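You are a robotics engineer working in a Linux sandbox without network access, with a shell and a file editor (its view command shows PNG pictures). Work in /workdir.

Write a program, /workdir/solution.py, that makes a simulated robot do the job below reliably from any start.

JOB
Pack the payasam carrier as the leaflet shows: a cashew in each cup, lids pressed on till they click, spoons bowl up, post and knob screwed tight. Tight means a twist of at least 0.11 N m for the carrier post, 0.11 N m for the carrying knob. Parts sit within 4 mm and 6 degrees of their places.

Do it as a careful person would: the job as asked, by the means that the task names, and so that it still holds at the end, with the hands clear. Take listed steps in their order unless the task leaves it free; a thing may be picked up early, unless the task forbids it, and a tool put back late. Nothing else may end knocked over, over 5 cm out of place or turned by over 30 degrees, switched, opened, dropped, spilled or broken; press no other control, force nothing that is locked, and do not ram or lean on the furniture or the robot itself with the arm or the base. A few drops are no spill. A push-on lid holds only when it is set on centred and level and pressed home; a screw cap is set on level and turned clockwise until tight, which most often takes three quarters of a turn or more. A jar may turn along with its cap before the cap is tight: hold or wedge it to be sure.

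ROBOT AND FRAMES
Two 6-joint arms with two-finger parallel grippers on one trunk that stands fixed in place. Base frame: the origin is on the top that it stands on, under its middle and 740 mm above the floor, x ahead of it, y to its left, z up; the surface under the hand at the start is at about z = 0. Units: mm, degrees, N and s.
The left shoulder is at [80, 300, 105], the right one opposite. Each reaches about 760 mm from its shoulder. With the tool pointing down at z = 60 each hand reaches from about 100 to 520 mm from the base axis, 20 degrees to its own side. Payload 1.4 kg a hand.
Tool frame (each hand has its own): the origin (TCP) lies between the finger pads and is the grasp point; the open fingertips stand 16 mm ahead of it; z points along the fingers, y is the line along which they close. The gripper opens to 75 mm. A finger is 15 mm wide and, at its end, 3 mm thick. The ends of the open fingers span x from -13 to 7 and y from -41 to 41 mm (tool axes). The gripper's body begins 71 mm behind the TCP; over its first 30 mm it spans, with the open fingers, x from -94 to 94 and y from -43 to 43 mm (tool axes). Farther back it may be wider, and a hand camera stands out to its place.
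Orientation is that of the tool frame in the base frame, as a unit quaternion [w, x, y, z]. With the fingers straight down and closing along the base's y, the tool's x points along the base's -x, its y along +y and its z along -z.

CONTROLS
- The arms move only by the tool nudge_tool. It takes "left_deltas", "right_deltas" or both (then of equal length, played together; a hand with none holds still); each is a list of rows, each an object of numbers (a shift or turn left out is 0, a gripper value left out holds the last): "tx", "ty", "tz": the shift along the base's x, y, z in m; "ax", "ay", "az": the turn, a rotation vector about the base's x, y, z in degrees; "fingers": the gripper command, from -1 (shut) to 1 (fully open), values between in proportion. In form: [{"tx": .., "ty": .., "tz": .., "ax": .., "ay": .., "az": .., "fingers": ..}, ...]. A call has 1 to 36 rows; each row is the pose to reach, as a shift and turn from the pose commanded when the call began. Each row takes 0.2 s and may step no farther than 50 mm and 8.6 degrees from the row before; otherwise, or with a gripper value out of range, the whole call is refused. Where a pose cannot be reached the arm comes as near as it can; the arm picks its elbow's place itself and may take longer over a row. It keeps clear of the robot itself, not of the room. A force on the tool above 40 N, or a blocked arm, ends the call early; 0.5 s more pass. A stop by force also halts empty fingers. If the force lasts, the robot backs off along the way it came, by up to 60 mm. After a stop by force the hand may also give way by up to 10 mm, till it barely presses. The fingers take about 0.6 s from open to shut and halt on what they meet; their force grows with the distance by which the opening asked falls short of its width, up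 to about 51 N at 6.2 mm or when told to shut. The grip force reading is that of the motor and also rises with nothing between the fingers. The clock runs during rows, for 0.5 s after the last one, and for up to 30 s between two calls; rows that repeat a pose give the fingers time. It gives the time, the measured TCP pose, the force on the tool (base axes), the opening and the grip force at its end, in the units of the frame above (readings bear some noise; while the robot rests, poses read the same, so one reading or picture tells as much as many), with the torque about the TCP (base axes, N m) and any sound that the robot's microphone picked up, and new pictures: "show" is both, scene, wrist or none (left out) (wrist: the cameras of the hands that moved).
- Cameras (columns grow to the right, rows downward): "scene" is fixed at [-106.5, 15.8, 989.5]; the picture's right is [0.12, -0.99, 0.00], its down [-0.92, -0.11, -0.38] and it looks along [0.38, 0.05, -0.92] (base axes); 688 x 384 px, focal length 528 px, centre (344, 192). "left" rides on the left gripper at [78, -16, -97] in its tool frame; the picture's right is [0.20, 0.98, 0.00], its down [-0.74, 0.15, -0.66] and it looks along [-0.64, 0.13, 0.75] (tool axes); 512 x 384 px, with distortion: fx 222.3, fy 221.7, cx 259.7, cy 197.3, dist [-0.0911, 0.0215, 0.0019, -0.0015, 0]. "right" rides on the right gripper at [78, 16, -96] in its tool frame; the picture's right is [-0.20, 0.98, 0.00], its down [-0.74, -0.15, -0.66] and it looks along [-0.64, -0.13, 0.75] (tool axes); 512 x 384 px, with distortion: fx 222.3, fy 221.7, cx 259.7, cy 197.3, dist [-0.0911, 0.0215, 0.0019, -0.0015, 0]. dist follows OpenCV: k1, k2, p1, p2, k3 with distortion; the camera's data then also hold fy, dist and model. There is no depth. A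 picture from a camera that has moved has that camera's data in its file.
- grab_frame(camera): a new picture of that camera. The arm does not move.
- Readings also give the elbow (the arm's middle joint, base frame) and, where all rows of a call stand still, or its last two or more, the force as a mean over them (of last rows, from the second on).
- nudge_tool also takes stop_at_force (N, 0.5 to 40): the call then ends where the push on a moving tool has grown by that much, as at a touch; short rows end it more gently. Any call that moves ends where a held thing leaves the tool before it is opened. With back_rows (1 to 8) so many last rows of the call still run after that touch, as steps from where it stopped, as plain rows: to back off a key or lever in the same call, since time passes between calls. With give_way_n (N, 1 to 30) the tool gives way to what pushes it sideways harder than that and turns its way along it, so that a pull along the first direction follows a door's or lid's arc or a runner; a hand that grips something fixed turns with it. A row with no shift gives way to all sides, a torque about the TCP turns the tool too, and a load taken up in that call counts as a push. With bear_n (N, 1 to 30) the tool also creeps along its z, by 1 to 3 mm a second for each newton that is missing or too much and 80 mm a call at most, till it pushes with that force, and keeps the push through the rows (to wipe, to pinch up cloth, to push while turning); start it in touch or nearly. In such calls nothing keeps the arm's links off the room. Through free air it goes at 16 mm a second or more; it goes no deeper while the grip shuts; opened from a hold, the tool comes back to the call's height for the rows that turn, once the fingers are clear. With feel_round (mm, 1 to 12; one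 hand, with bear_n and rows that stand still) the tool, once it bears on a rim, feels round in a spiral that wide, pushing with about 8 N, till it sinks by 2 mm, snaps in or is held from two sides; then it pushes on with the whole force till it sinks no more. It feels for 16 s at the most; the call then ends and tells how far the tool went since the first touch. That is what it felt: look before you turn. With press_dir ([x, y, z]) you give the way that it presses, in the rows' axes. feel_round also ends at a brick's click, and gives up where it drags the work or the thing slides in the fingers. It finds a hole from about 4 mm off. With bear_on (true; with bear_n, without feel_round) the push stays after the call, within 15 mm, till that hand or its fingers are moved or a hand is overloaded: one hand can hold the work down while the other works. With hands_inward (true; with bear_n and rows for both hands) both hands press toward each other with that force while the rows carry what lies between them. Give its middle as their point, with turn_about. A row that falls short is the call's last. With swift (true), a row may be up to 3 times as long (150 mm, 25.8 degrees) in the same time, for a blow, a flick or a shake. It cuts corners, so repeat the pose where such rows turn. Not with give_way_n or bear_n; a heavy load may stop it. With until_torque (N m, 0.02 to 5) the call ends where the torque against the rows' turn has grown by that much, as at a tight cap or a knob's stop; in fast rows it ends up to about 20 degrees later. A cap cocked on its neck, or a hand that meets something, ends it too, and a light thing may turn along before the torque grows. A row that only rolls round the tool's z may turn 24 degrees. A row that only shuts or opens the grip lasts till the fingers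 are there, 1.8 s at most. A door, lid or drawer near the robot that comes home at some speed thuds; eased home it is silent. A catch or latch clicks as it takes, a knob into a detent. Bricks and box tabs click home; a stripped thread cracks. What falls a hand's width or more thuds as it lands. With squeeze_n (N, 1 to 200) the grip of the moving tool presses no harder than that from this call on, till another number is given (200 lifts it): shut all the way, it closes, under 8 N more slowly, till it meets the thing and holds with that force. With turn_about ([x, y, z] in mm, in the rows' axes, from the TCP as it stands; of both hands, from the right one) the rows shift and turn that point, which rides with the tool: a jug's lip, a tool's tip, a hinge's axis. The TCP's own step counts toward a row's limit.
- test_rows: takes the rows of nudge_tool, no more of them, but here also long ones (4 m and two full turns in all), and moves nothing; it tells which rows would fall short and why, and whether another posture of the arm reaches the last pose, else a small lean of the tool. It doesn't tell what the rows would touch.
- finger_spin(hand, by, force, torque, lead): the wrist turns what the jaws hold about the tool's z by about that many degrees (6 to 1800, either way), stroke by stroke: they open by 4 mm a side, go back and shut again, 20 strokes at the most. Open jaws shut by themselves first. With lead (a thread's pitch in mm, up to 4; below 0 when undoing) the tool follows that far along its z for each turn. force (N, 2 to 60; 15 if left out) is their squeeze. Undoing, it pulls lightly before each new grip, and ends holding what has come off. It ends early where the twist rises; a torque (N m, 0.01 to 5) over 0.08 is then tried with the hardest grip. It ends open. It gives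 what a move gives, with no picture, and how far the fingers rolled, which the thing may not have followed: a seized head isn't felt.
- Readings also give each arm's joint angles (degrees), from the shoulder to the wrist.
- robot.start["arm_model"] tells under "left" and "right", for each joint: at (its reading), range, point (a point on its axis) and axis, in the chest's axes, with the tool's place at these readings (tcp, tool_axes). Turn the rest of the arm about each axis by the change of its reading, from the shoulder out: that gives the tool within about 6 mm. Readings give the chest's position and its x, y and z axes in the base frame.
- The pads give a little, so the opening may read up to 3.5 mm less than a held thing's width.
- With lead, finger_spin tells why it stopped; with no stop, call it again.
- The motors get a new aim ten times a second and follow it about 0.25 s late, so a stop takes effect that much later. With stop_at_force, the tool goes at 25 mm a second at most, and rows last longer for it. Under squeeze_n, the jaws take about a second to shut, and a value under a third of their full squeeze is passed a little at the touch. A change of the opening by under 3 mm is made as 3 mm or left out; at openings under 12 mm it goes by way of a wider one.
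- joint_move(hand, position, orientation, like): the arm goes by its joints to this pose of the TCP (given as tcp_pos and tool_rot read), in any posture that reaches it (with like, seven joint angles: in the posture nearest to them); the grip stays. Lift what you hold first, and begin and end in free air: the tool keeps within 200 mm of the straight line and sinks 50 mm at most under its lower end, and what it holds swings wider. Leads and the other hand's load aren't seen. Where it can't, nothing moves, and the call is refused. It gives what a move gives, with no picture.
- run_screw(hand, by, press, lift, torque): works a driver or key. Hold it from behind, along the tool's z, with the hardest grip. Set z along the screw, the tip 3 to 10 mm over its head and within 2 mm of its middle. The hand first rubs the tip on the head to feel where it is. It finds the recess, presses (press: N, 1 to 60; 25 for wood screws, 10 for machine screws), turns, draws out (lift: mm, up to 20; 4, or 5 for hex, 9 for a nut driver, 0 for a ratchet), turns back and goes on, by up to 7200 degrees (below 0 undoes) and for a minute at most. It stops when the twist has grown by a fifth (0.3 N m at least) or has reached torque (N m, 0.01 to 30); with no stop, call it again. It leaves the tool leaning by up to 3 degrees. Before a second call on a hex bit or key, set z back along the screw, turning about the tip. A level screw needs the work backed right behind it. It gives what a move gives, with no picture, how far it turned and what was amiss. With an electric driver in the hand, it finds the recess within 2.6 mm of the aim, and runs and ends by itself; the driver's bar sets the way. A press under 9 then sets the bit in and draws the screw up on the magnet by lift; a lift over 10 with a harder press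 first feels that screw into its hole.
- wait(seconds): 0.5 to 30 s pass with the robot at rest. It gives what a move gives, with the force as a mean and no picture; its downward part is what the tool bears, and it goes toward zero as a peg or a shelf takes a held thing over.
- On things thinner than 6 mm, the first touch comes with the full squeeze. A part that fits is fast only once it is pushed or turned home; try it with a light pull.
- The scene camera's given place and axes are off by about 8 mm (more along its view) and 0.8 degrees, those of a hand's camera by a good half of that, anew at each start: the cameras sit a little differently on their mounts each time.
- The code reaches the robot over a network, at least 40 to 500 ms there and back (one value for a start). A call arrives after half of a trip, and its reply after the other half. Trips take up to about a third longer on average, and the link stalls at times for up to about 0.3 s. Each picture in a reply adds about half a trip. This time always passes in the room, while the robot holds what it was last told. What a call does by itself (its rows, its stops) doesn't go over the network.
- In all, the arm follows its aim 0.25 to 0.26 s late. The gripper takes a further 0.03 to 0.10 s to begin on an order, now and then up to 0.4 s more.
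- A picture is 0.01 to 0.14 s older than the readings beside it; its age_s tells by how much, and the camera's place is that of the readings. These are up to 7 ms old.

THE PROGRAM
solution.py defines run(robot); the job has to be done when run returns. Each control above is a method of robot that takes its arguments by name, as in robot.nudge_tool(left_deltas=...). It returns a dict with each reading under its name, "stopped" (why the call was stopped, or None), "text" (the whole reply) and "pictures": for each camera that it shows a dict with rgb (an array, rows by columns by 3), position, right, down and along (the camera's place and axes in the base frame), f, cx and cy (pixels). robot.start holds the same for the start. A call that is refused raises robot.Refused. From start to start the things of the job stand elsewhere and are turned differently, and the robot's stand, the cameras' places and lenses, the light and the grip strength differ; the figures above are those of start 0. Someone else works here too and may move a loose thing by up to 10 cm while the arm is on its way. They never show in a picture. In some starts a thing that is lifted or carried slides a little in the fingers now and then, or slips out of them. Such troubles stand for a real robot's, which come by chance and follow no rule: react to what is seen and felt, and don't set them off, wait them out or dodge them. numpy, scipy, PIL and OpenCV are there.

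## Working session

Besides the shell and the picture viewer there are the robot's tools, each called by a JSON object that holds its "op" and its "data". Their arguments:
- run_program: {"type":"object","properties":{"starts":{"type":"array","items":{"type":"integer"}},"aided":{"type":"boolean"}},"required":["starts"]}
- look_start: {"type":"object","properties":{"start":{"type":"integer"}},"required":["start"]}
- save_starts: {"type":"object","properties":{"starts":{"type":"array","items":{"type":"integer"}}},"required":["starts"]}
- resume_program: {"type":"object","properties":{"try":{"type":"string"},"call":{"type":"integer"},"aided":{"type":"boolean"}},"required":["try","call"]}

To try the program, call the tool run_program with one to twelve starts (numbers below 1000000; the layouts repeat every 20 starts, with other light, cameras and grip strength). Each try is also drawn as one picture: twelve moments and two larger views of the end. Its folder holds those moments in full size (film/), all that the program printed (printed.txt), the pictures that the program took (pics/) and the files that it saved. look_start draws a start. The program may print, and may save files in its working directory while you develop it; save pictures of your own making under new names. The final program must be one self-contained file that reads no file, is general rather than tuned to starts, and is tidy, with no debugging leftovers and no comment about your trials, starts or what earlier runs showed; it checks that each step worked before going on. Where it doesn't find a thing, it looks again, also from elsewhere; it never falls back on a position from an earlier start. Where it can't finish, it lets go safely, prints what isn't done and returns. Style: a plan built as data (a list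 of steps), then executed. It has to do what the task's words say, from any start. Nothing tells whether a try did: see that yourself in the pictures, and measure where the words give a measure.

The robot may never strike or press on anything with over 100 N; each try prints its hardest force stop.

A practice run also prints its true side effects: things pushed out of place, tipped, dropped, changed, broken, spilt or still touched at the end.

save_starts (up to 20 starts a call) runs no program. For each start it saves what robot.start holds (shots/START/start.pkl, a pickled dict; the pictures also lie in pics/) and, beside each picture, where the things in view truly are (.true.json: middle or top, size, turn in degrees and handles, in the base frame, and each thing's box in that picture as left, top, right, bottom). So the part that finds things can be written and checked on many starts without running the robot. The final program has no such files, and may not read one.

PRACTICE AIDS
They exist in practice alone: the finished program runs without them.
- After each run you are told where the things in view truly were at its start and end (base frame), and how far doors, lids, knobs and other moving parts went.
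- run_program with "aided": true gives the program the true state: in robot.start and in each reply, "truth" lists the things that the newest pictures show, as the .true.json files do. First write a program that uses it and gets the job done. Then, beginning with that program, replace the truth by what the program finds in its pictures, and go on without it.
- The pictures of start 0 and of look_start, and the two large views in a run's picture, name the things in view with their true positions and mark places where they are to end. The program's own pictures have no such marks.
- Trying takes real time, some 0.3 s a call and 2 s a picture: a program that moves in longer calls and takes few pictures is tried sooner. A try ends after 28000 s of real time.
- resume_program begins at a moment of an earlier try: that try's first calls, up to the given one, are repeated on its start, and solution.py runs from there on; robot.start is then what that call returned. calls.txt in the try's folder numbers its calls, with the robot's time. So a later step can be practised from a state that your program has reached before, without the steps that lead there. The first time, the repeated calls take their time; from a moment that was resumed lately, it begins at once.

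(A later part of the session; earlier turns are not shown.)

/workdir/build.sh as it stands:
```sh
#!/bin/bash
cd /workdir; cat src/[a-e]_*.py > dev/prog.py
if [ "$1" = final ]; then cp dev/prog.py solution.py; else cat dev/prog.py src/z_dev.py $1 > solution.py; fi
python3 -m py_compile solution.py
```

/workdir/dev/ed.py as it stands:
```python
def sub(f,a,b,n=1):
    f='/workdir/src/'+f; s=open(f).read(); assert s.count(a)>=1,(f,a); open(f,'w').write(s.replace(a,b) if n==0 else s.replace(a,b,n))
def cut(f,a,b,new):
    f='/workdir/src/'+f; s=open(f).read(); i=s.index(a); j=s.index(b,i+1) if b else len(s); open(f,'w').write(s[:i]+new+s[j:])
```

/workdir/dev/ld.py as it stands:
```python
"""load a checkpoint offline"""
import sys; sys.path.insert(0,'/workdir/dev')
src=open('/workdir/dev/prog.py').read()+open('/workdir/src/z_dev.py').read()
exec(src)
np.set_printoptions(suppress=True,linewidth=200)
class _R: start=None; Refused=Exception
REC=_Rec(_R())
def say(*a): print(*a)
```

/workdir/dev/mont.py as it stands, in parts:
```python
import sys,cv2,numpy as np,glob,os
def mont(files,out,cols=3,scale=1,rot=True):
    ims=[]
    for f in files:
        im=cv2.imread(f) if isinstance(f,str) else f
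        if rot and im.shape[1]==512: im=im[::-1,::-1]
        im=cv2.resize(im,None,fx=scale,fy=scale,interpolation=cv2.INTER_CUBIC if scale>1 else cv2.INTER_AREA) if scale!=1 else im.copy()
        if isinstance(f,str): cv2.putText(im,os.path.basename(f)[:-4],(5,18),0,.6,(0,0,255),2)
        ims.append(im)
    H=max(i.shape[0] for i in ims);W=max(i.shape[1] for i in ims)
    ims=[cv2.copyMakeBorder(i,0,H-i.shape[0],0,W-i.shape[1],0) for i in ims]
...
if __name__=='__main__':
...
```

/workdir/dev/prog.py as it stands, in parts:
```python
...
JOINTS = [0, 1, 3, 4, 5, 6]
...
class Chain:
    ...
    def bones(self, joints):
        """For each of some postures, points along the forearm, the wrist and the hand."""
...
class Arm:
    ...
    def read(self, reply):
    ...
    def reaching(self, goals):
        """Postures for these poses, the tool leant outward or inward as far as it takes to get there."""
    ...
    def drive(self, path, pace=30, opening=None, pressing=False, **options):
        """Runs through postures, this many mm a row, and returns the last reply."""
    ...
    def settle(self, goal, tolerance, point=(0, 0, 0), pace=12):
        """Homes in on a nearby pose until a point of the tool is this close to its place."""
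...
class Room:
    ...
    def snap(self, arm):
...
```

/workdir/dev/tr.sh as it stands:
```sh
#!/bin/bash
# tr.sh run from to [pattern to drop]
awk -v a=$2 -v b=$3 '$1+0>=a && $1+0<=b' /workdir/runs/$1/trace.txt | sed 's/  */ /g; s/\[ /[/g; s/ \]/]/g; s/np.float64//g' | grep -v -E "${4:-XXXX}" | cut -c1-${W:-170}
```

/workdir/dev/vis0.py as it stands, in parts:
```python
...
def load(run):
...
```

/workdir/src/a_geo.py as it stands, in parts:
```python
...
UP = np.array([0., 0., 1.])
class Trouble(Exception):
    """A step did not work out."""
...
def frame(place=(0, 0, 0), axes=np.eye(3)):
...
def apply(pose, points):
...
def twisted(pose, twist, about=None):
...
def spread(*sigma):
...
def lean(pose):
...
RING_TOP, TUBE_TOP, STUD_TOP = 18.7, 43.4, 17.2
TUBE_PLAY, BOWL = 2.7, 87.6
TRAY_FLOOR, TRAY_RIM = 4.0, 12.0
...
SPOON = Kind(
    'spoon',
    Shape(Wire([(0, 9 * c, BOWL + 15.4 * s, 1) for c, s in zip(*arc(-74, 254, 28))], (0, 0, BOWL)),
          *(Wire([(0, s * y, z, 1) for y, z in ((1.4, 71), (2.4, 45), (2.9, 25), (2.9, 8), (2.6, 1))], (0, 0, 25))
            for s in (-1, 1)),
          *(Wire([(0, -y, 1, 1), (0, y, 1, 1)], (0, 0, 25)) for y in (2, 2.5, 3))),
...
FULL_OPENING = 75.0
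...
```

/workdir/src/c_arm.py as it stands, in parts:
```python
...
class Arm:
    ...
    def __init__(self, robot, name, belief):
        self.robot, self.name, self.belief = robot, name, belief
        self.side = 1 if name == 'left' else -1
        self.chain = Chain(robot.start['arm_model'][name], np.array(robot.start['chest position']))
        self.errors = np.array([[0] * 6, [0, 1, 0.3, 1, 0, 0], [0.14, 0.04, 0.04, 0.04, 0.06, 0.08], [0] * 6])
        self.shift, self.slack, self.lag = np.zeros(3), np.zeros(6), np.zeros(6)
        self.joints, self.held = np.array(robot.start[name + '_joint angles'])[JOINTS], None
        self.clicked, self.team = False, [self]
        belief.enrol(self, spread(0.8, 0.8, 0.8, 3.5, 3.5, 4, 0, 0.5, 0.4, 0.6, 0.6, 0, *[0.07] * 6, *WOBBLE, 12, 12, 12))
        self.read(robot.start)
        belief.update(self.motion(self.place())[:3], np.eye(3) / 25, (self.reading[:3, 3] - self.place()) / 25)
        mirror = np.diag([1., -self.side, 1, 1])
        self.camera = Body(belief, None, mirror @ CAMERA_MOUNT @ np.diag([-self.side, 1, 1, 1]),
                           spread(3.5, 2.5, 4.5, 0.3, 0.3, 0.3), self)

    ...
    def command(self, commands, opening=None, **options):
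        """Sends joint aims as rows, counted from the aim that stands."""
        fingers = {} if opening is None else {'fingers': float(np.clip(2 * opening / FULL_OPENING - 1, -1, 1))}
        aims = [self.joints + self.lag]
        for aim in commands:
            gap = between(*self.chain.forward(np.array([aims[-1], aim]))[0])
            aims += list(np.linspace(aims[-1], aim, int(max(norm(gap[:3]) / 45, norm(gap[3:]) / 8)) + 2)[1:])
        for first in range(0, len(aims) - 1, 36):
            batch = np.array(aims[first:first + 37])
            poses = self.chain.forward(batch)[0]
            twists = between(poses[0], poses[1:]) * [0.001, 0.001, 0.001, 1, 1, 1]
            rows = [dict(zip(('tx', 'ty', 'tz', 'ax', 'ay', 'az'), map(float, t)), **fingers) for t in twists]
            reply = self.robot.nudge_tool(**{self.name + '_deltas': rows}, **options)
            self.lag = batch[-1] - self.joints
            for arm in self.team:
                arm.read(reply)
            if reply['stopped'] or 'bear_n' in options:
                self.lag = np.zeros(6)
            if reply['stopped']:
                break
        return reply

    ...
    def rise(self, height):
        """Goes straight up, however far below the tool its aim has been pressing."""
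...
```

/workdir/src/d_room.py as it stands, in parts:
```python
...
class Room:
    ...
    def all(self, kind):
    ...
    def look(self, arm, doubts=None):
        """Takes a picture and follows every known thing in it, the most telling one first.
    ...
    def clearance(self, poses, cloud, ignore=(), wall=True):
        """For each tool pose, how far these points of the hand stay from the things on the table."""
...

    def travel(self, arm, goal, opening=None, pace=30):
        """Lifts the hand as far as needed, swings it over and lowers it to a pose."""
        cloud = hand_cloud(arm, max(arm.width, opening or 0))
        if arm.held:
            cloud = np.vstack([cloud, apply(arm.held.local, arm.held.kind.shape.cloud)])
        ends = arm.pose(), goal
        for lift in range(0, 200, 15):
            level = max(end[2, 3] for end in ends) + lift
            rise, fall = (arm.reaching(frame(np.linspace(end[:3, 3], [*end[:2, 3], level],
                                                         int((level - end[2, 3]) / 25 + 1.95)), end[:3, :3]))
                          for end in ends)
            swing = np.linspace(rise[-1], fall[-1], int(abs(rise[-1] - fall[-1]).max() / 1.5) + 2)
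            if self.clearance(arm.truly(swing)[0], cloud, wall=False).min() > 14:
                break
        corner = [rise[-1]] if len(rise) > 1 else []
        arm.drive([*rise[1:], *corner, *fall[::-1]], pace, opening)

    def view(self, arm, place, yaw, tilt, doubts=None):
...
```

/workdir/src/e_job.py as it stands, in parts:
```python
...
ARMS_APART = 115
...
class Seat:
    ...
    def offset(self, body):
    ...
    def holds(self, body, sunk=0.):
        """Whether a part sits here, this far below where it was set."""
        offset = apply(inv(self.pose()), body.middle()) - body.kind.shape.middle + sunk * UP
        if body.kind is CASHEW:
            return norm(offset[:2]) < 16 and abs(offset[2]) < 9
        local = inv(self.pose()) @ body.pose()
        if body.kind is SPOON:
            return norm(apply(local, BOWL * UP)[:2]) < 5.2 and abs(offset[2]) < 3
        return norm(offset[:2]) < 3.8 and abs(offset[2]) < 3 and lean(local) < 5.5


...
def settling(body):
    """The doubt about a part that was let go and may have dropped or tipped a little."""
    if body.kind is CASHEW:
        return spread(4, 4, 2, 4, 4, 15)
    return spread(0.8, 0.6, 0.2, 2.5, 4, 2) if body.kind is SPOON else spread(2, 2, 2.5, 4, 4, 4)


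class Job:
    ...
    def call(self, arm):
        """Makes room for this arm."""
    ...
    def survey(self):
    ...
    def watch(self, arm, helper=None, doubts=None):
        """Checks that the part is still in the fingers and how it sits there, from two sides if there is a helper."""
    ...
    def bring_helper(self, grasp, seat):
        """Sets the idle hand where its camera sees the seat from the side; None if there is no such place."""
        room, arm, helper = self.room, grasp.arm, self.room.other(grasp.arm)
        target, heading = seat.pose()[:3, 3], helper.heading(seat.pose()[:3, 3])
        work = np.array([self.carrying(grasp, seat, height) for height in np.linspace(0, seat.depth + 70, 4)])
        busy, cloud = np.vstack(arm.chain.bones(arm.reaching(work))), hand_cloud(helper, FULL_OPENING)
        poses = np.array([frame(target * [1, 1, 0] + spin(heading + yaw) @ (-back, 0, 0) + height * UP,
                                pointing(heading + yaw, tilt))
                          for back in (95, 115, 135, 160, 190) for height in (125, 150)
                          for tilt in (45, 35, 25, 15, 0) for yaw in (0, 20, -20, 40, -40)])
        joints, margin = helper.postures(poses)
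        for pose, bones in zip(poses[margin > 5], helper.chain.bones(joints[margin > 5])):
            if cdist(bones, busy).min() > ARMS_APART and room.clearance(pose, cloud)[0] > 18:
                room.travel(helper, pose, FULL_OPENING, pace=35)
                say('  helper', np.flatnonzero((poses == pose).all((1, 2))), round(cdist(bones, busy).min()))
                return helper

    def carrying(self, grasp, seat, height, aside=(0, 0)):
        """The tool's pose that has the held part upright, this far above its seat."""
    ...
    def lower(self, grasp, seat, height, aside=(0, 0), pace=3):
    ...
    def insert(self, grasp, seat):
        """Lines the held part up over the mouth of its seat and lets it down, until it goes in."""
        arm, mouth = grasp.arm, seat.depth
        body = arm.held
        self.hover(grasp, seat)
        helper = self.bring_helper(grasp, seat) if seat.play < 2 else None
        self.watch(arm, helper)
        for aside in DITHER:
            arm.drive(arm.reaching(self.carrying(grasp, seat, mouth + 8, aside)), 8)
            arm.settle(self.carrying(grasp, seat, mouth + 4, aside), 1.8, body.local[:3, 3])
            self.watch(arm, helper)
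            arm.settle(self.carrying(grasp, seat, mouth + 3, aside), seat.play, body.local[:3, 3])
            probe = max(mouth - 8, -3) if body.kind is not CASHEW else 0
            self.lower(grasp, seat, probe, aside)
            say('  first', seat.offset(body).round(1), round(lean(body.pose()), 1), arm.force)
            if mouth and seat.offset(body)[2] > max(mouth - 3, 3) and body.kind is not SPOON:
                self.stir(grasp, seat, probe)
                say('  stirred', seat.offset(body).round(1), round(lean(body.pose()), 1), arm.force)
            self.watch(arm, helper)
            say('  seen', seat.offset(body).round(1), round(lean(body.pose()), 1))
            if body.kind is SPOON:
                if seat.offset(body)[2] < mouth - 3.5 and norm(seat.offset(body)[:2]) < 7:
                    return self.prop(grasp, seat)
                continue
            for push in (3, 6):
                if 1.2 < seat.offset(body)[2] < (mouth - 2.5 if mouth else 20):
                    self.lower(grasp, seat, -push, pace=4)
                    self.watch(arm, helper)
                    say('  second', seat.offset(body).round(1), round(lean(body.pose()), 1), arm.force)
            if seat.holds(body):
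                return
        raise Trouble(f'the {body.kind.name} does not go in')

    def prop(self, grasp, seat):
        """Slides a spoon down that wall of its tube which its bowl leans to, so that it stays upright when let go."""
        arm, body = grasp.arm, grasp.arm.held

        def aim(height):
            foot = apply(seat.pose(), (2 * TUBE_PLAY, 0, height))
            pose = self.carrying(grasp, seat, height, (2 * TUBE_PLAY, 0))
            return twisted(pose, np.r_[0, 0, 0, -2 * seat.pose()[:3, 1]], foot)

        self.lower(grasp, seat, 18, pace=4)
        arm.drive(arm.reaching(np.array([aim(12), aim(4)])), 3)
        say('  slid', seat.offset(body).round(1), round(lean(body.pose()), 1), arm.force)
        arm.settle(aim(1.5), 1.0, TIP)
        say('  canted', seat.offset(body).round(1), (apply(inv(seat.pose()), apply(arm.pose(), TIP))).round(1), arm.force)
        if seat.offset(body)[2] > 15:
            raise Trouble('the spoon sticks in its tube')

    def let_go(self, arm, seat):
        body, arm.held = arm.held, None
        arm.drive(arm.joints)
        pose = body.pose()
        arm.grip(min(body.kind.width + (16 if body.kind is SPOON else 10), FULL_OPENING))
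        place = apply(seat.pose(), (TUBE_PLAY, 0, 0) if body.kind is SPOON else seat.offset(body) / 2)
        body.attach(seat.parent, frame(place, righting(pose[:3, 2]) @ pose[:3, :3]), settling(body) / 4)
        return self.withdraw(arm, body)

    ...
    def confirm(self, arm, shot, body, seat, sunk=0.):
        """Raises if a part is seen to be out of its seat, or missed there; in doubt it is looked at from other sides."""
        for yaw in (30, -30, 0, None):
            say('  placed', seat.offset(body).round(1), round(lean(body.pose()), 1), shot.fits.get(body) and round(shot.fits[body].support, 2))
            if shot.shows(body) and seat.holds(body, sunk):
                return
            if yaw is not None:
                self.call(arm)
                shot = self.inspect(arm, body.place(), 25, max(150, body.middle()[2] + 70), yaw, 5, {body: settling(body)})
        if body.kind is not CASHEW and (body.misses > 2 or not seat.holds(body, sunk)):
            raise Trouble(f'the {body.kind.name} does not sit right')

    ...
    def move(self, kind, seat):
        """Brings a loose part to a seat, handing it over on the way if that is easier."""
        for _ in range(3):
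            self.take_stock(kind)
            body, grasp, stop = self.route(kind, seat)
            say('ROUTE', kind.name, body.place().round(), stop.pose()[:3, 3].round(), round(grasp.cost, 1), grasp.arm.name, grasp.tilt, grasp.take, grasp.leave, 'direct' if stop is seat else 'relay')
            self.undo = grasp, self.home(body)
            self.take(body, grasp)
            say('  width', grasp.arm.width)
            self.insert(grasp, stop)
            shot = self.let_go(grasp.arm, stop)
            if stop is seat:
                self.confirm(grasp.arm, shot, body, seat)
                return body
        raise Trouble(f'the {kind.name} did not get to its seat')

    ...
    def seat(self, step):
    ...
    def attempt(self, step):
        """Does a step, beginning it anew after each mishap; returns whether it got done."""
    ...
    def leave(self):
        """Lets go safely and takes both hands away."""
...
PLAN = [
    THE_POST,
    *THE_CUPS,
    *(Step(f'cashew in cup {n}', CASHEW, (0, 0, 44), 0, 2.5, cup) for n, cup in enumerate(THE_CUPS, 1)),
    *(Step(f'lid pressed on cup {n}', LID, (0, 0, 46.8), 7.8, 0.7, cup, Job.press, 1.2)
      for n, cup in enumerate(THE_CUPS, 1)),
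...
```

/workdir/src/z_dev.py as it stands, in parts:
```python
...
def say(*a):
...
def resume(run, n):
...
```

```bash
cd /workdir; export OMP_NUM_THREADS=1; cat > dev/t12.py <<'E'
import sys,pickle,re,glob,numpy as np
# true state of the spoon after each release
for d in sorted(glob.glob(f'/workdir/runs/{sys.argv[1]}_start*')):
    st,log=pickle.load(open(d+'/log.pkl','rb')); L=open(d+'/trace.txt').read().split('\n')
    car=[t for t in st['truth'] if 'base' in t['name']][0]
    for i,l in enumerate(L):
        if 'ROUTE' in l: goal=np.array(re.findall(r'\[(.*?)\]',l)[1].split(),float)
        if 'canted' in l:
            n=int(l.split()[0]); out=[]
            pre=[k for k in range(n) if log[k][0]=='grab_frame'][-3:]; post=[k for k in range(n,len(log)) if log[k][0]=='grab_frame'][:1]
            a=np.radians((car['yaw']+45)%90-45); R=np.array([[np.cos(a),-np.sin(a)],[np.sin(a),np.cos(a)]])
            tubes=np.array([(78,0),(0,78),(-78,0),(0,-78)])@R.T+car['centre'][:2]; tube=tubes[np.linalg.norm(tubes-goal[:2],axis=1).argmin()]
            for k in pre[-2:]+post:
                c=[t for t in log[k][2]['truth'] if 'spoon' in t['name'] and np.linalg.norm(np.array(t['centre'][:2])-tube)<15]
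                if c: out.append(f"{(c[0]['centre'][:2]-tube).round(1)} z{c[0]['centre'][2]:.0f} t{c[0]['tilt']}")
            est=[x for x in L[i:i+4] if 'placed' in x]; errs=[x.split('ERR')[1] for x in L[i-14:i] if 'ERR' in x][-4:]
            print(d[-2:],n,'|',' ; '.join(dict.fromkeys(out)),'| est',est and ' '.join(est[0].split()[2:]),'| err',*[e.replace(' ','') for e in errs])
E
python3 dev/t12.py 024 | sed 's/  */ /g' | cut -c1-220
```

```text
t2 105 | [ 1.3 -0.8] z80 t2 ; [ 2.3 -0.8] z59 t0 | est [ 2.6 -0.3 0. ] 1.0 0.52 | err [0.-1.-2.]1/1 [0.-1.3.]1/3 [-1.-1.-2.]2/0 [-0.-1.-2.]2/2
t2 138 | [-0.2 -0.7] z86 t0 ; [4.8 0.3] z59 t4 | est [ 2.8 -0. 0. ] 1.9 0.44 | err [-0.-0.-2.]0/1 [-0.1.-2.]0/1 [-0.0.-2.]0/0 [0.0.-2.]0/0
t2 175 | [1.7 0.8] z89 t1 ; [1.7 0.8] z89 t0 ; [-5.3 -0.2] z58 t9 | est [ 2.6 -0.1 -0. ] 9.7 0.47 | err [-1.1.-1.]1/1 [-1.1.-1.]1/1 [-0.1.-1.]1/1 [0.1.-1.]0/0
t2 217 | [-0.3 0.8] z88 t0 ; [-0.3 1.8] z88 t0 ; [2.7 0.8] z59 t0 | est [ 2.8 -0. 0. ] 1.3 0.38 | err [-0.-0.-1.]0/0 [0.0.-1.]0/0 [0.1.-1.]0/1 [1.-0.-2.]0/1
t2 252 | [1.2 0.7] z87 t0 ; [3.2 0.7] z59 t5 | est [ 2.7 -0.1 0. ] 2.4 0.36 | err [-1.-0.-1.]0/0 [-0.-0.-1.]0/0 [0.-1.-2.]0/3 [-0.-1.-1.]0/3
t2 292 | [0.2 0.7] z88 t0 ; [3.2 0.7] z59 t5 | est [ 2.7 -0.3 0. ] 1.8 0.43 | err [-0.0.-1.]0/0 [-0.0.-1.]0/0 [-0.-0.-3.]0/1 [-0.-0.-3.]0/1
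t3 100 | [ 1. -1.] z88 t1 ; [3. 0.] z59 t2 | est [ 2.7 -0.1 0. ] 0.3 0.55 | err [-1.-0.-2.]0/0 [-0.-0.-2.]1/0 [-0.-0.-2.]1/2 [-0.-0.-2.]1/1
t3 133 | [-1. 0.] z86 t1 ; [3. 0.] z59 t2 | est [2.7 0.1 0. ] 1.1 0.32 | err [0.-0.-2.]0/0 [0.-0.-2.]0/1 [1.-0.-2.]1/3 [1.-0.-1.]1/2
t3 171 | [ 3. -1.] z90 t0 ; [2. 0.] z59 t0 | est [ 2.7 -0.1 -0. ] 2.0 0.28 | err [-1.1.-1.]1/1 [0.1.-2.]1/1 [-1.1.-1.]0/1 [-0.1.-1.]0/1
t3 205 | [0. 0.] z90 t0 ; [3. 0.] z59 t1 | est [ 2.7 -0.3 0. ] 0.5 0.29 | err [-1.-0.-2.]1/1 [-0.-0.-3.]1/1 [-1.0.-2.]0/1 [-1.0.-2.]0/1
t5 118 | [1. 1.] z87 t1 ; [5. 0.] z59 t8 | est [ 2.8 -0.2 0. ] 2.5 0.5 | err [-2.0.-1.]1/0 [-2.0.-1.]1/0 [-2.-0.-0.]1/1 [-2.-0.-1.]1/1
t5 163 | [ 0. -1.] z89 t1 ; [4. 0.] z59 t6 | est [ 2.8 -0.2 0. ] 1.8 0.5 | err [-1.0.-2.]1/1 [-1.0.-2.]1/1 [-0.0.-2.]1/1 [-0.0.-2.]1/0
t5 205 | [0. 1.] z88 t0 ; [0. 1.] z87 t0 ; [2. 0.] z59 t0 | est [ 2.8 -0.1 0. ] 0.8 0.51 | err [-1.0.-2.]1/0 [-1.0.-2.]1/1 [-0.-0.-3.]0/2 [-0.-0.-2.]0/1
t5 238 | [-1. 1.] z87 t1 ; [2. 0.] z59 t0 | est [2.7 0.1 0. ] 0.3 0.37 | err [-1.0.-1.]1/1 [-0.0.-1.]1/2 [-0.-0.-2.]1/0 [1.-0.-2.]1/0
t5 279 | [ 0. -1.] z85 t0 ; [4. 0.] z59 t3 | est [ 2.8 0.1 -0. ] 0.4 0.45 | err [-0.0.-1.]0/0 [-0.0.-1.]0/0 [0.1.-2.]0/1 [0.1.-2.]0/1
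t5 322 | [1. 0.] z87 t0 ; [2. 0.] z59 t2 | est [ 2.7 -0.1 0. ] 0.7 0.31 | err [1.-0.-3.]0/1 [0.-0.-2.]0/0 [2.-0.-2.]0/3 [-0.-0.-2.]0/0
t8 104 | [-1. 1.] z87 t1 ; [3. 0.] z59 t2 | est [ 2.8 -0.1 0. ] 0.2 0.5 | err [-0.-0.-2.]2/1 [0.-0.-3.]2/1 [1.0.-1.]1/4 [1.0.-1.]1/3
t8 145 | [-1. 0.] z86 t1 ; [2. 0.] z59 t1 | est [2.7 0.1 0. ] 0.8 0.34 | err [-1.0.-2.]2/1 [-1.0.-2.]2/1 [-1.-0.-1.]1/1 [0.-0.-2.]1/1
t8 188 | [ 1. -1.] z101 t1 ; [ 0. -1.] z86 t0 ; [-5. 0.] z58 t9 | est [ 2.6 0.1 -0. ] 8.9 0.35 | err [0.-0.1.]1/0 [0.-0.1.]1/0 [-0.0.-0.]1/1 [-1.0.-1.]0/0
t8 231 | [-1. 0.] z88 t0 ; [-1. 0.] z87 t0 ; [2. 0.] z59 t0 | est [ 2.6 0.2 -0. ] 0.6 0.33 | err [0.-0.-1.]0/0 [1.-0.-1.]0/0 [1.0.-1.]0/0 [1.0.-0.]0/0
t8 274 | [1. 0.] z88 t1 ; [-5. 0.] z58 t9 | est [ 2.5 -0. -0. ] 9.9 0.44 | err [1.-1.-2.]0/1 [1.-1.-4.]0/1 [1.-0.-2.]1/1 [0.-0.-2.]1/1
t8 315 | [0. 0.] z87 t0 ; [-5. 0.] z59 t8 | est [ 2.6 -0.2 -0. ] 9.4 0.44 | err [0.0.-1.]0/0 [-0.0.-1.]0/0 [-0.0.-1.]0/0 [-0.0.-1.]0/0
t8 356 | [1. 0.] z86 t1 ; [2. 0.] z59 t0 | est [2.7 0.1 0. ] 0.8 0.42 | err [-0.0.-1.]1/0 [-1.0.-1.]1/0 [1.0.-1.]1/4 [-0.0.-0.]1/1
```

```bash
cd /workdir; python3 - <<'E'
import sys; sys.path.insert(0,'dev')
from ed import *
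f='e_job.py'
cut(f,"    def prop(self","    def let_go(",'''    def prop(self, grasp, seat):
        """Stands a spoon flat against that wall of its tube which its bowl weighs to, so that it stays upright."""
        arm, body, goal = grasp.arm, grasp.arm.held, seat.pose()
        bowl = apply(body.local, BOWL * UP)

        def foot_first(height):
            pose = self.carrying(grasp, seat, height, (TUBE_PLAY + 2.5, 0))
            return twisted(pose, np.r_[0, 0, 0, -2.3 * goal[:3, 1]], apply(pose, body.local[:3, 3]))

        self.lower(grasp, seat, 18, pace=4)
        arm.drive(arm.reaching(np.array([foot_first(12), foot_first(5)])), 3)
        arm.settle(foot_first(4), 1.2, bowl)
        say('  slid', seat.offset(body).round(1), round(lean(body.pose()), 1), arm.force)
        arm.drive(arm.reaching(foot_first(-5)), 3, pressing=True)
        say('  down', seat.offset(body).round(1), (apply(inv(seat.pose()), apply(arm.pose(), bowl))).round(1), arm.force)
        gap = apply(goal, (TUBE_PLAY + 0.8, 0, 0)) - apply(arm.pose(), bowl)
        arm.settle(frame(gap * [1, 1, 0]) @ arm.pose(), 0.6, bowl)
        say('  canted', seat.offset(body).round(1), (apply(inv(seat.pose()), apply(arm.pose(), bowl))).round(1), arm.force)
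        if seat.offset(body)[2] > 15:
            raise Trouble('the spoon sticks in its tube')

''')
sub('a_geo.py',"TUBE_PLAY, BOWL = 2.7,","TUBE_PLAY, BOWL = 2.3,")
sub(f,"return spread(0.8, 0.6, 0.2, 2.5, 4, 2) if","return spread(1.8, 0.6, 0.2, 2, 4, 2) if")
E
cat > dev/x7.py <<'E'
_lg, _wd = Job.let_go, Job.withdraw
def _lg2(self, arm, seat): self.room.snap(arm); return _lg(self, arm, seat)
def _wd2(self, arm, body): self.room.snap(arm); return _wd(self, arm, body)
Job.let_go, Job.withdraw = _lg2, _wd2
def experiment(robot):
    job = Job(robot); job.survey()
    for step in PLAN[16:]: job.attempt(step)
    job.leave()
E
sed -i "s/post=\[k for k in range(n,len(log)) if log\[k\]\[0\]=='grab_frame'\]\[:1\]/post=[k for k in range(n,len(log)) if log[k][0]=='grab_frame'][:3]/; s/pre\[-2:\]+post/post/; s/dict.fromkeys(out)/out/; s/'| err',.*/'|',L[i-2 if 'down' in L[i-2] else i-1].split('down')[-1],L[i].split('canted')[1])/" dev/t12.py; ./build.sh dev/x7.py
```

```text
(no output)
```

{"op": "run_program", "data": {"starts": [5,2,8], "aided": true}}

```text
start 5: the program ran to its end; ended at 663 s after 517 calls; force stops 0; side effects: none; picture: runs/025_start5/film.png
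truly, at the start (base frame, mm): carrier base middle [315.0, 120.0, 22.0], turned -90.0 degrees; payasam cup middle [247.0, 289.0, 32.0], turned 83.0 degrees; payasam spoon middle [414.0, -40.0, 56.0], turned -90.0 degrees; payasam cup middle [218.0, 431.0, 32.0], turned 21.0 degrees; fried cashew middle [407.0, 472.0, 9.0], turned 20.0 degrees; payasam spoon middle [414.0, -90.0, 56.0], turned -90.0 degrees; payasam cup middle [362.0, 292.0, 32.0], turned 65.0 degrees; fried cashew middle [206.0, 353.0, 9.0], turned 21.0 degrees; payasam spoon middle [414.0, -140.0, 56.0], turned -90.0 degrees; payasam cup middle [324.0, 394.0, 32.0], turned 112.0 degrees; fried cashew middle [396.0, 368.0, 9.0], turned 86.0 degrees; payasam spoon middle [414.0, -190.0, 56.0], turned -90.0 degrees; keeper plate middle [265.0, -233.0, 10.0], turned 90.0 degrees; thick washer middle [350.0, -198.0, 8.0], turned 90.0 degrees; cup lid middle [241.0, -33.0, 10.0], turned 124.0 degrees; cup lid middle [238.0, -131.0, 10.0], turned -61.0 degrees
truly, at the end (base frame, mm): carrier base middle [315.0, 120.0, 22.0], turned -90.0 degrees; payasam cup middle [247.0, 289.0, 32.0], turned 83.0 degrees; payasam spoon middle [397.0, 120.0, 59.0], turned -90.0 degrees; payasam cup middle [218.0, 431.0, 32.0], turned 21.0 degrees; fried cashew middle [407.0, 472.0, 9.0], turned 20.0 degrees; payasam spoon middle [318.0, 198.0, 59.0], turned -90.0 degrees; payasam cup middle [362.0, 292.0, 32.0], turned 65.0 degrees; fried cashew middle [206.0, 353.0, 9.0], turned 21.0 degrees; payasam spoon middle [317.0, 42.0, 59.0], turned -88.0 degrees; payasam cup middle [324.0, 394.0, 32.0], turned 112.0 degrees; fried cashew middle [396.0, 368.0, 9.0], turned 86.0 degrees; payasam spoon middle [239.0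, 120.0, 59.0], turned -88.0 degrees; keeper plate middle [265.0, -233.0, 10.0], turned 90.0 degrees; thick washer middle [350.0, -198.0, 8.0], turned 90.0 degrees; cup lid middle [241.0, -33.0, 10.0], turned 124.0 degrees; cup lid middle [238.0, -131.0, 10.0], turned -61.0 degrees
spoon in tube 3: the spoon does not go in
spoon in tube 4: the spoon does not sit right
real 714 cpu 34

start 2: the program ran to its end; ended at 321 s after 252 calls; force stops 0; side effects: none; picture: runs/025_start2/film.png
truly, at the start (base frame, mm): carrier base middle [334.0, 74.0, 22.0], turned -175.0 degrees; fried cashew middle [247.0, 425.0, 9.0], turned 90.0 degrees; payasam spoon middle [408.0, -93.0, 56.0], turned -90.0 degrees; payasam cup middle [269.0, 353.0, 32.0], turned -98.0 degrees; fried cashew middle [350.0, 425.0, 9.0], turned 102.0 degrees; payasam spoon middle [408.0, -143.0, 56.0], turned -90.0 degrees; payasam cup middle [392.0, 252.0, 32.0], turned 66.0 degrees; fried cashew middle [316.0, 292.0, 9.0], turned -118.0 degrees; payasam spoon middle [409.0, -193.0, 56.0], turned -90.0 degrees; payasam cup middle [375.0, 330.0, 32.0], turned 90.0 degrees; fried cashew middle [424.0, 392.0, 9.0], turned -53.0 degrees; payasam spoon middle [409.0, -243.0, 56.0], turned -90.0 degrees; keeper plate middle [260.0, -287.0, 10.0], turned 90.0 degrees; thick washer middle [368.0, -256.0, 8.0], turned 154.0 degrees; cup lid middle [247.0, -99.0, 10.0], turned 90.0 degrees; cup lid middle [248.0, -184.0, 10.0], turned 90.0 degrees
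truly, at the end (base frame, mm): carrier base middle [334.0, 74.0, 22.0], turned -175.0 degrees; payasam cup middle [233.0, 242.0, 32.0], turned 11.0 degrees; fried cashew middle [247.0, 425.0, 9.0], turned 90.0 degrees; payasam spoon middle [343.0, -4.0, 59.0], turned -86.0 degrees; payasam cup middle [269.0, 353.0, 32.0], turned -98.0 degrees; payasam spoon middle [258.0, 68.0, 59.0], turned -87.0 degrees; payasam spoon middle [331.0, 152.0, 59.0], turned -86.0 degrees; payasam spoon middle [415.0, 81.0, 59.0], turned -85.0 degrees; keeper plate middle [260.0, -287.0, 10.0], turned 90.0 degrees; thick washer middle [368.0, -256.0, 8.0], turned 154.0 degrees; cup lid middle [247.0, -99.0, 10.0], turned 90.0 degrees; cup lid middle [248.0, -184.0, 10.0], turned 90.0 degrees; cup lid middle [331.0, -99.0, 10.0], turned 90.0 degrees; cup lid middle [332.0, -184.0, 10.0], turned 90.0 degrees; carrier post middle [408.0, -303.0, 50.0], turned 90.0 degrees; carrying knob middle [353.0, -311.0, 25.0], turned 90.0 degrees
real 340 cpu 26

start 8: the program ran to its end; ended at 505 s after 379 calls; force stops 0; side effects: none; picture: runs/025_start8/film.png
truly, at the start (base frame, mm): carrier base middle [315.0, 120.0, 22.0], turned -90.0 degrees; payasam cup middle [277.0, 320.0, 32.0], turned -74.0 degrees; fried cashew middle [247.0, 475.0, 9.0], turned 90.0 degrees; payasam spoon middle [414.0, -40.0, 56.0], turned -90.0 degrees; payasam cup middle [276.0, 403.0, 32.0], turned -81.0 degrees; fried cashew middle [288.0, 460.0, 9.0], turned 96.0 degrees; payasam spoon middle [414.0, -90.0, 56.0], turned -90.0 degrees; payasam cup middle [392.0, 288.0, 32.0], turned 180.0 degrees; fried cashew middle [190.0, 466.0, 5.0], turned -87.0 degrees; payasam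 spoon middle [414.0, -140.0, 56.0], turned -90.0 degrees; payasam cup middle [375.0, 380.0, 32.0], turned 90.0 degrees; fried cashew middle [338.0, 257.0, 9.0], turned 32.0 degrees; payasam spoon middle [414.0, -190.0, 56.0], turned -90.0 degrees; keeper plate middle [265.0, -233.0, 10.0], turned 90.0 degrees; thick washer middle [191.0, -58.0, 4.0], turned -127.0 degrees; cup lid middle [253.0, -45.0, 10.0], turned 90.0 degrees
truly, at the end (base frame, mm): carrier base middle [315.0, 120.0, 22.0], turned -90.0 degrees; payasam cup middle [277.0, 320.0, 32.0], turned -74.0 degrees; fried cashew middle [247.0, 475.0, 9.0], turned 90.0 degrees; payasam spoon middle [393.0, 119.0, 59.0], turned -90.0 degrees; payasam cup middle [276.0, 403.0, 32.0], turned -81.0 degrees; fried cashew middle [288.0, 460.0, 9.0], turned 96.0 degrees; payasam spoon middle [317.0, 198.0, 59.0], turned -93.0 degrees; payasam cup middle [392.0, 288.0, 32.0], turned 180.0 degrees; fried cashew middle [190.0, 466.0, 5.0], turned -87.0 degrees; payasam spoon middle [318.0, 42.0, 59.0], turned -86.0 degrees; payasam cup middle [375.0, 380.0, 32.0], turned 90.0 degrees; fried cashew middle [338.0, 257.0, 9.0], turned 32.0 degrees; payasam spoon middle [240.0, 120.0, 59.0], turned -91.0 degrees; keeper plate middle [265.0, -233.0, 10.0], turned 90.0 degrees; cup lid middle [253.0, -45.0, 10.0], turned 90.0 degrees; cup lid middle [253.0, -130.0, 10.0], turned 90.0 degrees
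spoon in tube 2: the spoon does not sit right
spoon in tube 4: the spoon does not sit right
real 531 cpu 32
```

```bash
cd /workdir; python3 dev/t12.py 025 | sed 's/  */ /g; s/\[ /[/g' | cut -c1-220
```

```text
t2 105 | [3.3 0.2] z59 t1 ; [3.3 0.2] z59 t1 ; [3.3 0.2] z59 t1 | est [1.8 -0.2 0. ] 0.2 0.59 | [6.5 0.5 -0. ] [1.2 0.5 87.4] [5.2 7. 3.5] [7. 0.3 -0.5] [1.5 0.4 86.9] [-0.3 2.3 0.2]
t2 146 | [3.8 0.3] z59 t1 ; [3.8 0.3] z59 t1 ; [3.8 0.3] z59 t1 | est [2.7 -0.1 -0. ] 1.3 0.5 | [6.5 0.9 0.2] [1.5 0.4 87.7] [2. 7. 3.2] [8.1 0.9 0.1] [2.5 0.4 87.5] [2.2 7.7 3.9]
t2 192 | [2.7 0.8] z59 t1 ; [2.7 0.8] z59 t1 ; [1.7 0.8] z59 t0 | est [2.1 -0. 0. ] 0.3 0.44 | [6.3 1.4 0.2] [1.8 0.8 87.7] [3. 7. 4.8] [7.1 1.3 0.1] [2.3 0.5 87.6] [0.4 2.5 1. ]
t2 238 | [2.2 -0.3] z59 t1 ; [2.2 -0.3] z59 t2 ; [2.2 -0.3] z59 t2 | est [2.7 -0.1 0. ] 0.8 0.34 | [5.7 0.1 -1.5] [1.2 0.2 86. ] [5.3 6.4 6. ] [8. 0.6 -1.4] [3.2 -0.2 86.1] [-1.1 0.5 0.8]
t5 108 | [4. 0.] z59 t3 ; [4. 0.] z59 t4 ; [4. 0.] z59 t4 | est [2.6 -0.2 0. ] 0.6 0.45 | [7.9 -0.3 -0.2] [3. -0.3 87.3] [-0.6 2. 3.6] [7.9 -0.3 -0.2] [3. -0.3 87.3] [-0.6 2. 3.6]
t5 145 | [3. 0.] z59 t2 ; [3. 0.] z59 t2 ; [3. 0.] z59 t2 | est [2.5 -0.1 0. ] 1.3 0.36 | [7.6 -0.1 0.2] [2.7 0.1 87.7] [-0.8 -0.3 6.4] [7.6 -0.1 0.2] [2.7 0.1 87.7] [-0.8 -0.3 6.4]
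t5 374 | | est [] | [5.5 0.4 -0. ] [1.2 -0.2 87.5] [0.5 3.9 2.4] [7.4 0.4 0. ] [2.6 -0.7 87.5] [-1.1 -0.1 1.6]
t5 417 | [2. 0.] z59 t1 ; [2. 0.] z59 t0 ; [2. 0.] z59 t0 | est [2.4 0.2 -0. ] 1.1 0.35 | [4. 0. -0.3] [0.3 0.1 87.2] [1.8 -2.3 6.1] [6.3 -0.1 -0.4] [2.2 0.1 87.1] [-0.7 -2. 6.3]
t5 455 | [3. 0.] z59 t0 ; [-5. 0.] z58 t9 ; [-5. 0.] z58 t9 | est [1.2 -0.2 -0. ] 8.3 0.47 | [6.1 1. -0.2] [1.8 0.7 87.3] [2. 4.4 6.5] [6.7 0.5 -0.1] [2.3 0.2 87.4] [1.4 3.5 3.8]
t5 503 | [2. 0.] z59 t1 ; [2. 0.] z59 t0 ; [2. 0.] z59 t0 | est [3.1 0.1 0. ] 0.5 0.52 | [6.2 -0.8 0.5] [2. -0.7 88. ] [3.5 -3. 7.2] [6.9 -0.9 0.3] [2.3 -0.5 87.8] [-1.2 0.6 2.8]
t8 108 | [0. 0.] z59 t0 ; [0. -1.] z59 t0 ; [0. -1.] z59 t1 | est [2.4 -0.3 0. ] 2.2 0.44 | [7.8 -0.8 -3. ] [2.9 -0.6 84.5] [3.4 -1.2 4.3] [8.1 -0.7 -3.1] [3.2 -0.6 84.3] [0.9 -1.4 3.5]
t8 162 | [2. 0.] z59 t4 ; [5. 0.] z59 t6 ; [5. 0.] z59 t6 | est [2.6 -0.2 0. ] 2.7 0.34 | [10.9 -0.6 -0. ] [5.4 -0.3 87.4] [0.5 -3.4 5.3] [8.8 -0.5 -0.7] [3.7 -0.2 86.7] [2.1 -0.5 2.1]
t8 208 | [1. 0.] z59 t1 ; [2. 0.] z59 t1 ; [3. 0.] z59 t1 | est [2.1 0.3 0. ] 0.1 0.42 | [3.4 0.4 -2.3] [-0.2 0.3 85.3] [1.4 -0.6 6.4] [7. 0.1 -1.8] [3.3 -0.3 85.8] [-1.5 -0.7 0.2]
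t8 255 | [3. 0.] z59 t2 ; [3. 0.] z59 t2 ; [3. 0.] z59 t2 | est [2.8 0.2 0. ] 0.4 0.46 | [5.7 0.7 -0. ] [1.3 0.4 87.4] [-0.4 3.5 4.1] [6.6 0.5 -0.2] [2.1 0.3 87.2] [-1.7 -3. 0.9]
t8 306 | [2. 0.] z59 t1 ; [-5. 0.] z59 t8 ; [-5. 0.] z59 t8 | est [1.5 -0.1 -0. ] 8.5 0.4 | [5.6 0.6 -0.4] [1. -0.2 87.1] [-1.9 -2.7 1.4] [7.1 0.7 -0.3] [2.1 -0.5 87.2] [-1.4 0.1 3.5]
t8 365 | [3. 0.] z59 t1 ; [3. 0.] z59 t1 ; [3. 0.] z59 t1 | est [3.8 -0.1 0. ] 1.6 0.45 | [2.8 -0.1 -1. ] [-0.8 0.6 86.5] [-1.4 0. 0.5] [4.7 -0.2 -0.7] [2.2 0.8 86.9] [-2.2 -1.6 2.2]
```

```bash
cd /workdir; W=190 dev/tr.sh 025_start5 148 215 'look l' | head -40; python3 dev/ov.py 025_start5 4 0.5 163-182
```

```text
151 placed [2.5 -0.1 0.] 1.3 0.36
151 TRUE spoon [3. 0.] 59.0 tilt 2 yaw 1
151 CKPT after 17 True
151 STEP 18 spoon in tube 3
151 ROUTE spoon [405. -189. 4.] [234. 121. 7.] 4.7 right 35.0 0.0 0.0 direct
154 look r [2. 0.6 -0.6] spoon:0.53/0.7 knob:0.52/0.3>[-4.4 3.5 0. -0. 0. -0.] stand:0.20/0.7
155 settle 0 [0.7 -0.9 0.1] -> [0.7 -0.9 0.1] [-0.2 0.2 -0.2]
156 look r [0.5 0.6 -1.1] spoon:0.54/0.7
158 settle 1 [-1.1 -0.4 4.4] -> [-0.5 -0.5 -1.1] [-0.1 0.1 -0.]
159 look r [0.9 0.2 -0.3] stand:0.30/1.0 washer:0.57/0.2>[-4. 1.5 -0. 0. -0. 0.]
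161 settle 2 [0.2 -0.2 -1.4] -> [0.1 -0.2 -0.1] [-0. 0.1 -0.]
165 look r [0.5 0.6 -0.3] spoon:0.61/0.8>[-0.6 1.3 -0.1 -0.4 0.2 0.7] ERR[-2. 1. -2.] 4/4
165 width 19.9
167 look r [-0.5 -0.1 -0.1] carrier:0.41/1.0 spoon:0.45/0.8 ERR[-1. 1. -1.] 0/1
168 ! left hand out of reach, approached as far as the arm can: row 9 (row 9: the arm would meet the other arm; short by 15.0 mm and 6.0 degrees) []
168 helper [200] 127
169 look r [-0. -0.1 0.3] carrier:0.38/1.0 spoon:0.43/0.8 ERR[0. 1. -1.] 0/0
171 ! right hand out of reach, approached as far as the arm can: row 2 (row 2: the arm would meet the other arm; short by 4.0 mm and 0.0 degrees) []
179 settle 8 [1.8 3.2 10.5] -> [1.6 2.8 10.1] [0.7 -0.1 -0.2]
180 look r [1.4 -0.9 1.4] carrier:0.38/1.0 spoon:0.44/0.8 ERR[-1. 1. -1.] 1/1
182 ! right hand out of reach, approached as far as the arm can: row 1 (row 1: the arm would meet the other arm; short by 8.0 mm and 1.0 degrees) []
189 settle 8 [3.5 1.9 12.5] -> [3.2 1.6 12.2] [0.7 -0.3 -0.4]
190 first [3.1 1.6 52.4] 0.8 [0.8 4.9 3.]
191 look r [0.1 -0.1 0.1] carrier:0.41/1.0 spoon:0.42/0.8 ERR[-1. 0. -1.] 1/1
192 seen [3.2 1.5 52.5] 0.8
194 ! right hand out of reach, approached as far as the arm can: row 2 (row 2: the arm would meet the other arm; short by 8.0 mm and 0.0 degrees) []
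201 settle 8 [0.6 0.9 31.4] -> [-0.3 0.7 19.6] [0.8 -0.2 -0.3]
202 look r [-0.1 -0.4 -0.4] carrier:0.40/1.0 spoon:0.42/0.8 ERR[-0. 1. -2.] 1/0
204 ! right hand out of reach, approached as far as the arm can: row 1 (row 1: the arm would meet the other arm; short by 11.0 mm and 1.0 degrees) []
211 settle 8 [-0.6 -0.4 20.2] -> [-1. -0.3 20.] [0.3 0.1 -0.2]
212 first [-1. -0.1 58.9] 0.3 [0. 3.1 2.6]
213 look r [-0. -0.3 -0.1] carrier:0.40/1.0 spoon:0.47/0.8 ERR[1. 1. -1.] 1/0
214 seen [-1.2 -0.6 58.7] 0.4
215 ! right hand out of reach, approached as far as the arm can: row 1 (row 1: joint 4 at its end (1 is at the shoulder); short by 12.0 mm and 0.0 degrees) []
```

View /workdir/v/m.png

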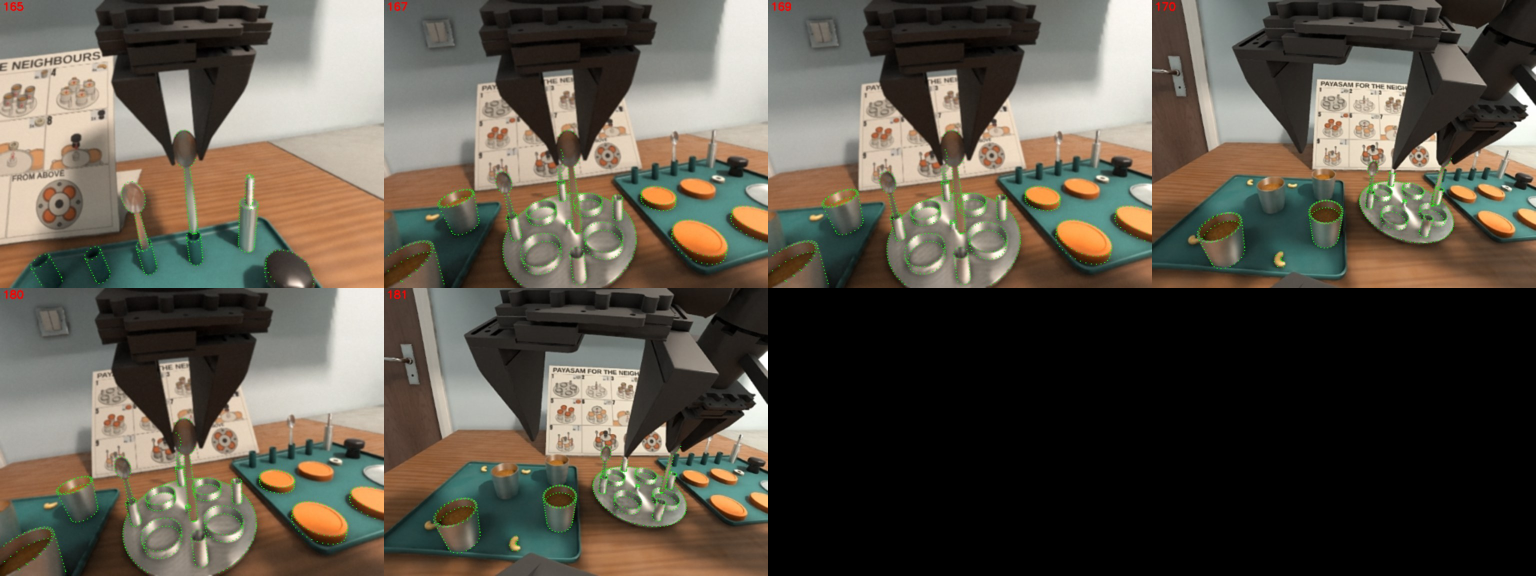

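```bash
cd /workdir; export OMP_NUM_THREADS=1; cat > dev/t13.py <<'E'
exec(open('/workdir/dev/ld.py').read())
import pickle
st,log=pickle.load(open('runs/025_start5/log.pkl','rb'))
job=resume('025_start5',151); L,R=job.arms
for i in (166,168,171,172,179,182):
    r=log[i-1][2]; J=[np.array(r[a+'_joint angles'])[JOINTS] for a in ('left','right')]
    B=[a.chain.bones(j[None])[0] for a,j in zip(job.arms,J)]; D=cdist(*B); k=np.unravel_index(D.argmin(),D.shape)
    print(i,r['left_tcp_pos'],J[0],r['right_tcp_pos'],J[1],round(D.min()),B[0][k[0]].round(),B[1][k[1]].round())
print(L.chain.low,L.chain.high)
n,kw,r=log[167]; print(len(kw['left_deltas'])); print(r['text'][:300])
E
python3 dev/t13.py
```

```text
166 [214.6, 393.7, 178.7] [-31.3 -17.7 106.2  81.8  87.3 -10.5] [223.9, 128.2, 164.1] [ 77.4  39.1  45.1  85.1 127.   71.3] 177 [ 50. 294. 370.] [164. 165. 329.]
168 [161.5, 277.7, 194.9] [ 18.5 -48.2 116.6  83.3  93.9   0.3] [224.0, 128.4, 163.7] [ 77.4  39.2  45.   85.1 127.   71.3] 77 [148. 229. 289.] [164. 166. 329.]
171 [158.6, 279.0, 193.1] [ 19.5 -48.5 116.9  84.   94.8   1. ] [221.5, 133.5, 159.3] [ 77.8  38.9  46.6  83.2 126.9  72.1] 74 [145. 230. 287.] [161. 168. 325.]
172 [158.6, 278.9, 193.2] [ 19.7 -48.5 116.9  84.   94.9   1.1] [221.5, 133.4, 159.2] [ 77.8  38.9  46.6  83.2 126.9  72.1] 74 [145. 229. 287.] [161. 168. 325.]
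179 [158.5, 278.9, 192.9] [ 19.7 -48.5 116.9  84.   95.    1.1] [221.3, 133.2, 159.0] [ 77.8  38.9  46.7  83.2 126.9  72.1] 74 [145. 230. 287.] [161. 168. 324.]
182 [158.4, 278.9, 192.8] [ 19.8 -48.5 116.9  84.   95.    1.1] [221.3, 133.2, 158.9] [ 77.8  38.9  46.7  83.2 126.9  72.1] 74 [145. 229. 287.] [161. 168. 324.]
[-148.  -88.   22.  -88.    2. -118.] [173. 118. 175.  88. 178. 118.]
17
time: 253.9
left_tcp_pos: [161.5, 277.7, 194.9]
left_tool_rot: [0.246, 0.145, 0.958, -0.007]
left_ft_force: [1.4, 4.0, 2.6]
left_ft_torque: [-0.03, -0.02, -0.06]
left_grip_width: 74.9
left_finger_force: 0.0
left_joint angles: [18.5, -48.2, 0.0, 116.6, 83.3, 93.9, 0.3]
left_elbow: [-108.1, 356.1, 280
```

```bash
cd /workdir; python3 - <<'E'
import sys; sys.path.insert(0,'dev')
from ed import *
f='d_room.py'
sub(f,'''    def travel(self, arm, goal, opening=None, pace=30):
        """Lifts the hand as far as needed, swings it over and lowers it to a pose."""
''','''    def course(self, arm, goal, opening=None):
        """Postures that lift the hand as far as needed, swing it over and lower it to a pose."""
''')
sub(f,"""        arm.drive([*rise[1:], *corner, *fall[::-1]], pace, opening)
""","""        return np.array([*rise[1:], *corner, *fall[::-1]])

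    def travel(self, arm, goal, opening=None, pace=30):
        arm.drive(self.course(arm, goal, opening), pace, opening)
""")
f='c_arm.py'
sub(f,"self.clicked, self.team = False, [self]","self.clicked, self.hindered, self.team = False, False, [self]")
sub(f,"""                arm.read(reply)
""","""                arm.read(reply)
            self.hindered = 'other arm' in reply['text']
""")
f='e_job.py'
sub(f,"""        for pose, bones in zip(poses[margin > 5], helper.chain.bones(joints[margin > 5])):
            if cdist(bones, busy).min() > ARMS_APART and room.clearance(pose, cloud)[0] > 18:
                room.travel(helper, pose, FULL_OPENING, pace=35)
                say('  helper', np.flatnonzero((poses == pose).all((1, 2))), round(cdist(bones, busy).min()))
                return helper
""","""        fits = (margin > 5) & (norm((poses[:, :3, 3] - helper.chain.points[0])[:, :2], axis=1) > 110)
        for pose, bones in zip(poses[fits], helper.chain.bones(joints[fits])):
            if cdist(bones, busy).min() > ARMS_APART and room.clearance(pose, cloud)[0] > 18:
                path = room.course(helper, pose, FULL_OPENING)
                passed = np.vstack(np.linspace([helper.joints, *path[:-1]], path, 6))
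                if cdist(np.vstack(helper.chain.bones(passed)), busy).min() > ARMS_APART - 15:
                    helper.drive(path, 35, FULL_OPENING)
                    say('  helper', np.flatnonzero((poses == pose).all((1, 2))), round(cdist(bones, busy).min()))
                    return helper
""")
sub(f,'''        """Lines the held part up over the mouth of its seat and lets it down, until it goes in."""''','''        """Lines the held part up over its seat and lets it down, until it goes in; returns the arms that watch."""''')
sub(f,"""            arm.drive(arm.reaching(self.carrying(grasp, seat, mouth + 8, aside)), 8)
""","""            arm.drive(arm.reaching(self.carrying(grasp, seat, mouth + 8, aside)), 8)
            if arm.hindered:
                helper = self.call(arm)
""")
sub(f,"                    return self.prop(grasp, seat)\n","                    self.prop(grasp, seat)\n                    return helper\n")
sub(f,"            if seat.holds(body):\n                return\n","            if seat.holds(body):\n                return helper\n")
sub(f,"returns the arms that watch","returns the helper, if any")
sub(f,"""            self.insert(grasp, stop)
            shot = self.let_go(grasp.arm, stop)
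""","""            helper = self.insert(grasp, stop)
            shot = self.let_go(grasp.arm, stop)
            if helper and kind is SPOON:
                self.room.look(helper, {body: settling(body)})
""")
sub(f,"""        arm.drive(arm.reaching(foot_first(-5)), 3, pressing=True)
""","""        for height in (1, -1.5, -3.5):
            if seat.offset(body)[2] < height + 4:
                arm.drive(arm.reaching(foot_first(height)), 3, pressing=True)
""")
sub(f,"(TUBE_PLAY + 0.8, 0, 0)) - apply","(TUBE_PLAY + 2, 0, 0)) - apply")
sub(f,"BOWL * UP)[:2]) < 5.2","BOWL * UP)[:2]) < 6.5")
sub('a_geo.py',"TUBE_PLAY, BOWL = 2.3,","TUBE_PLAY, BOWL = 2.5,")
sub(f,"say('  placed', seat.offset(body).round(1),","say('  placed', seat.offset(body).round(1), apply(inv(seat.pose()) @ body.pose(), BOWL * UP)[:2].round(1) if body.kind is SPOON else '',")
E
./build.sh dev/x7.py
```

```text
(no output)
```

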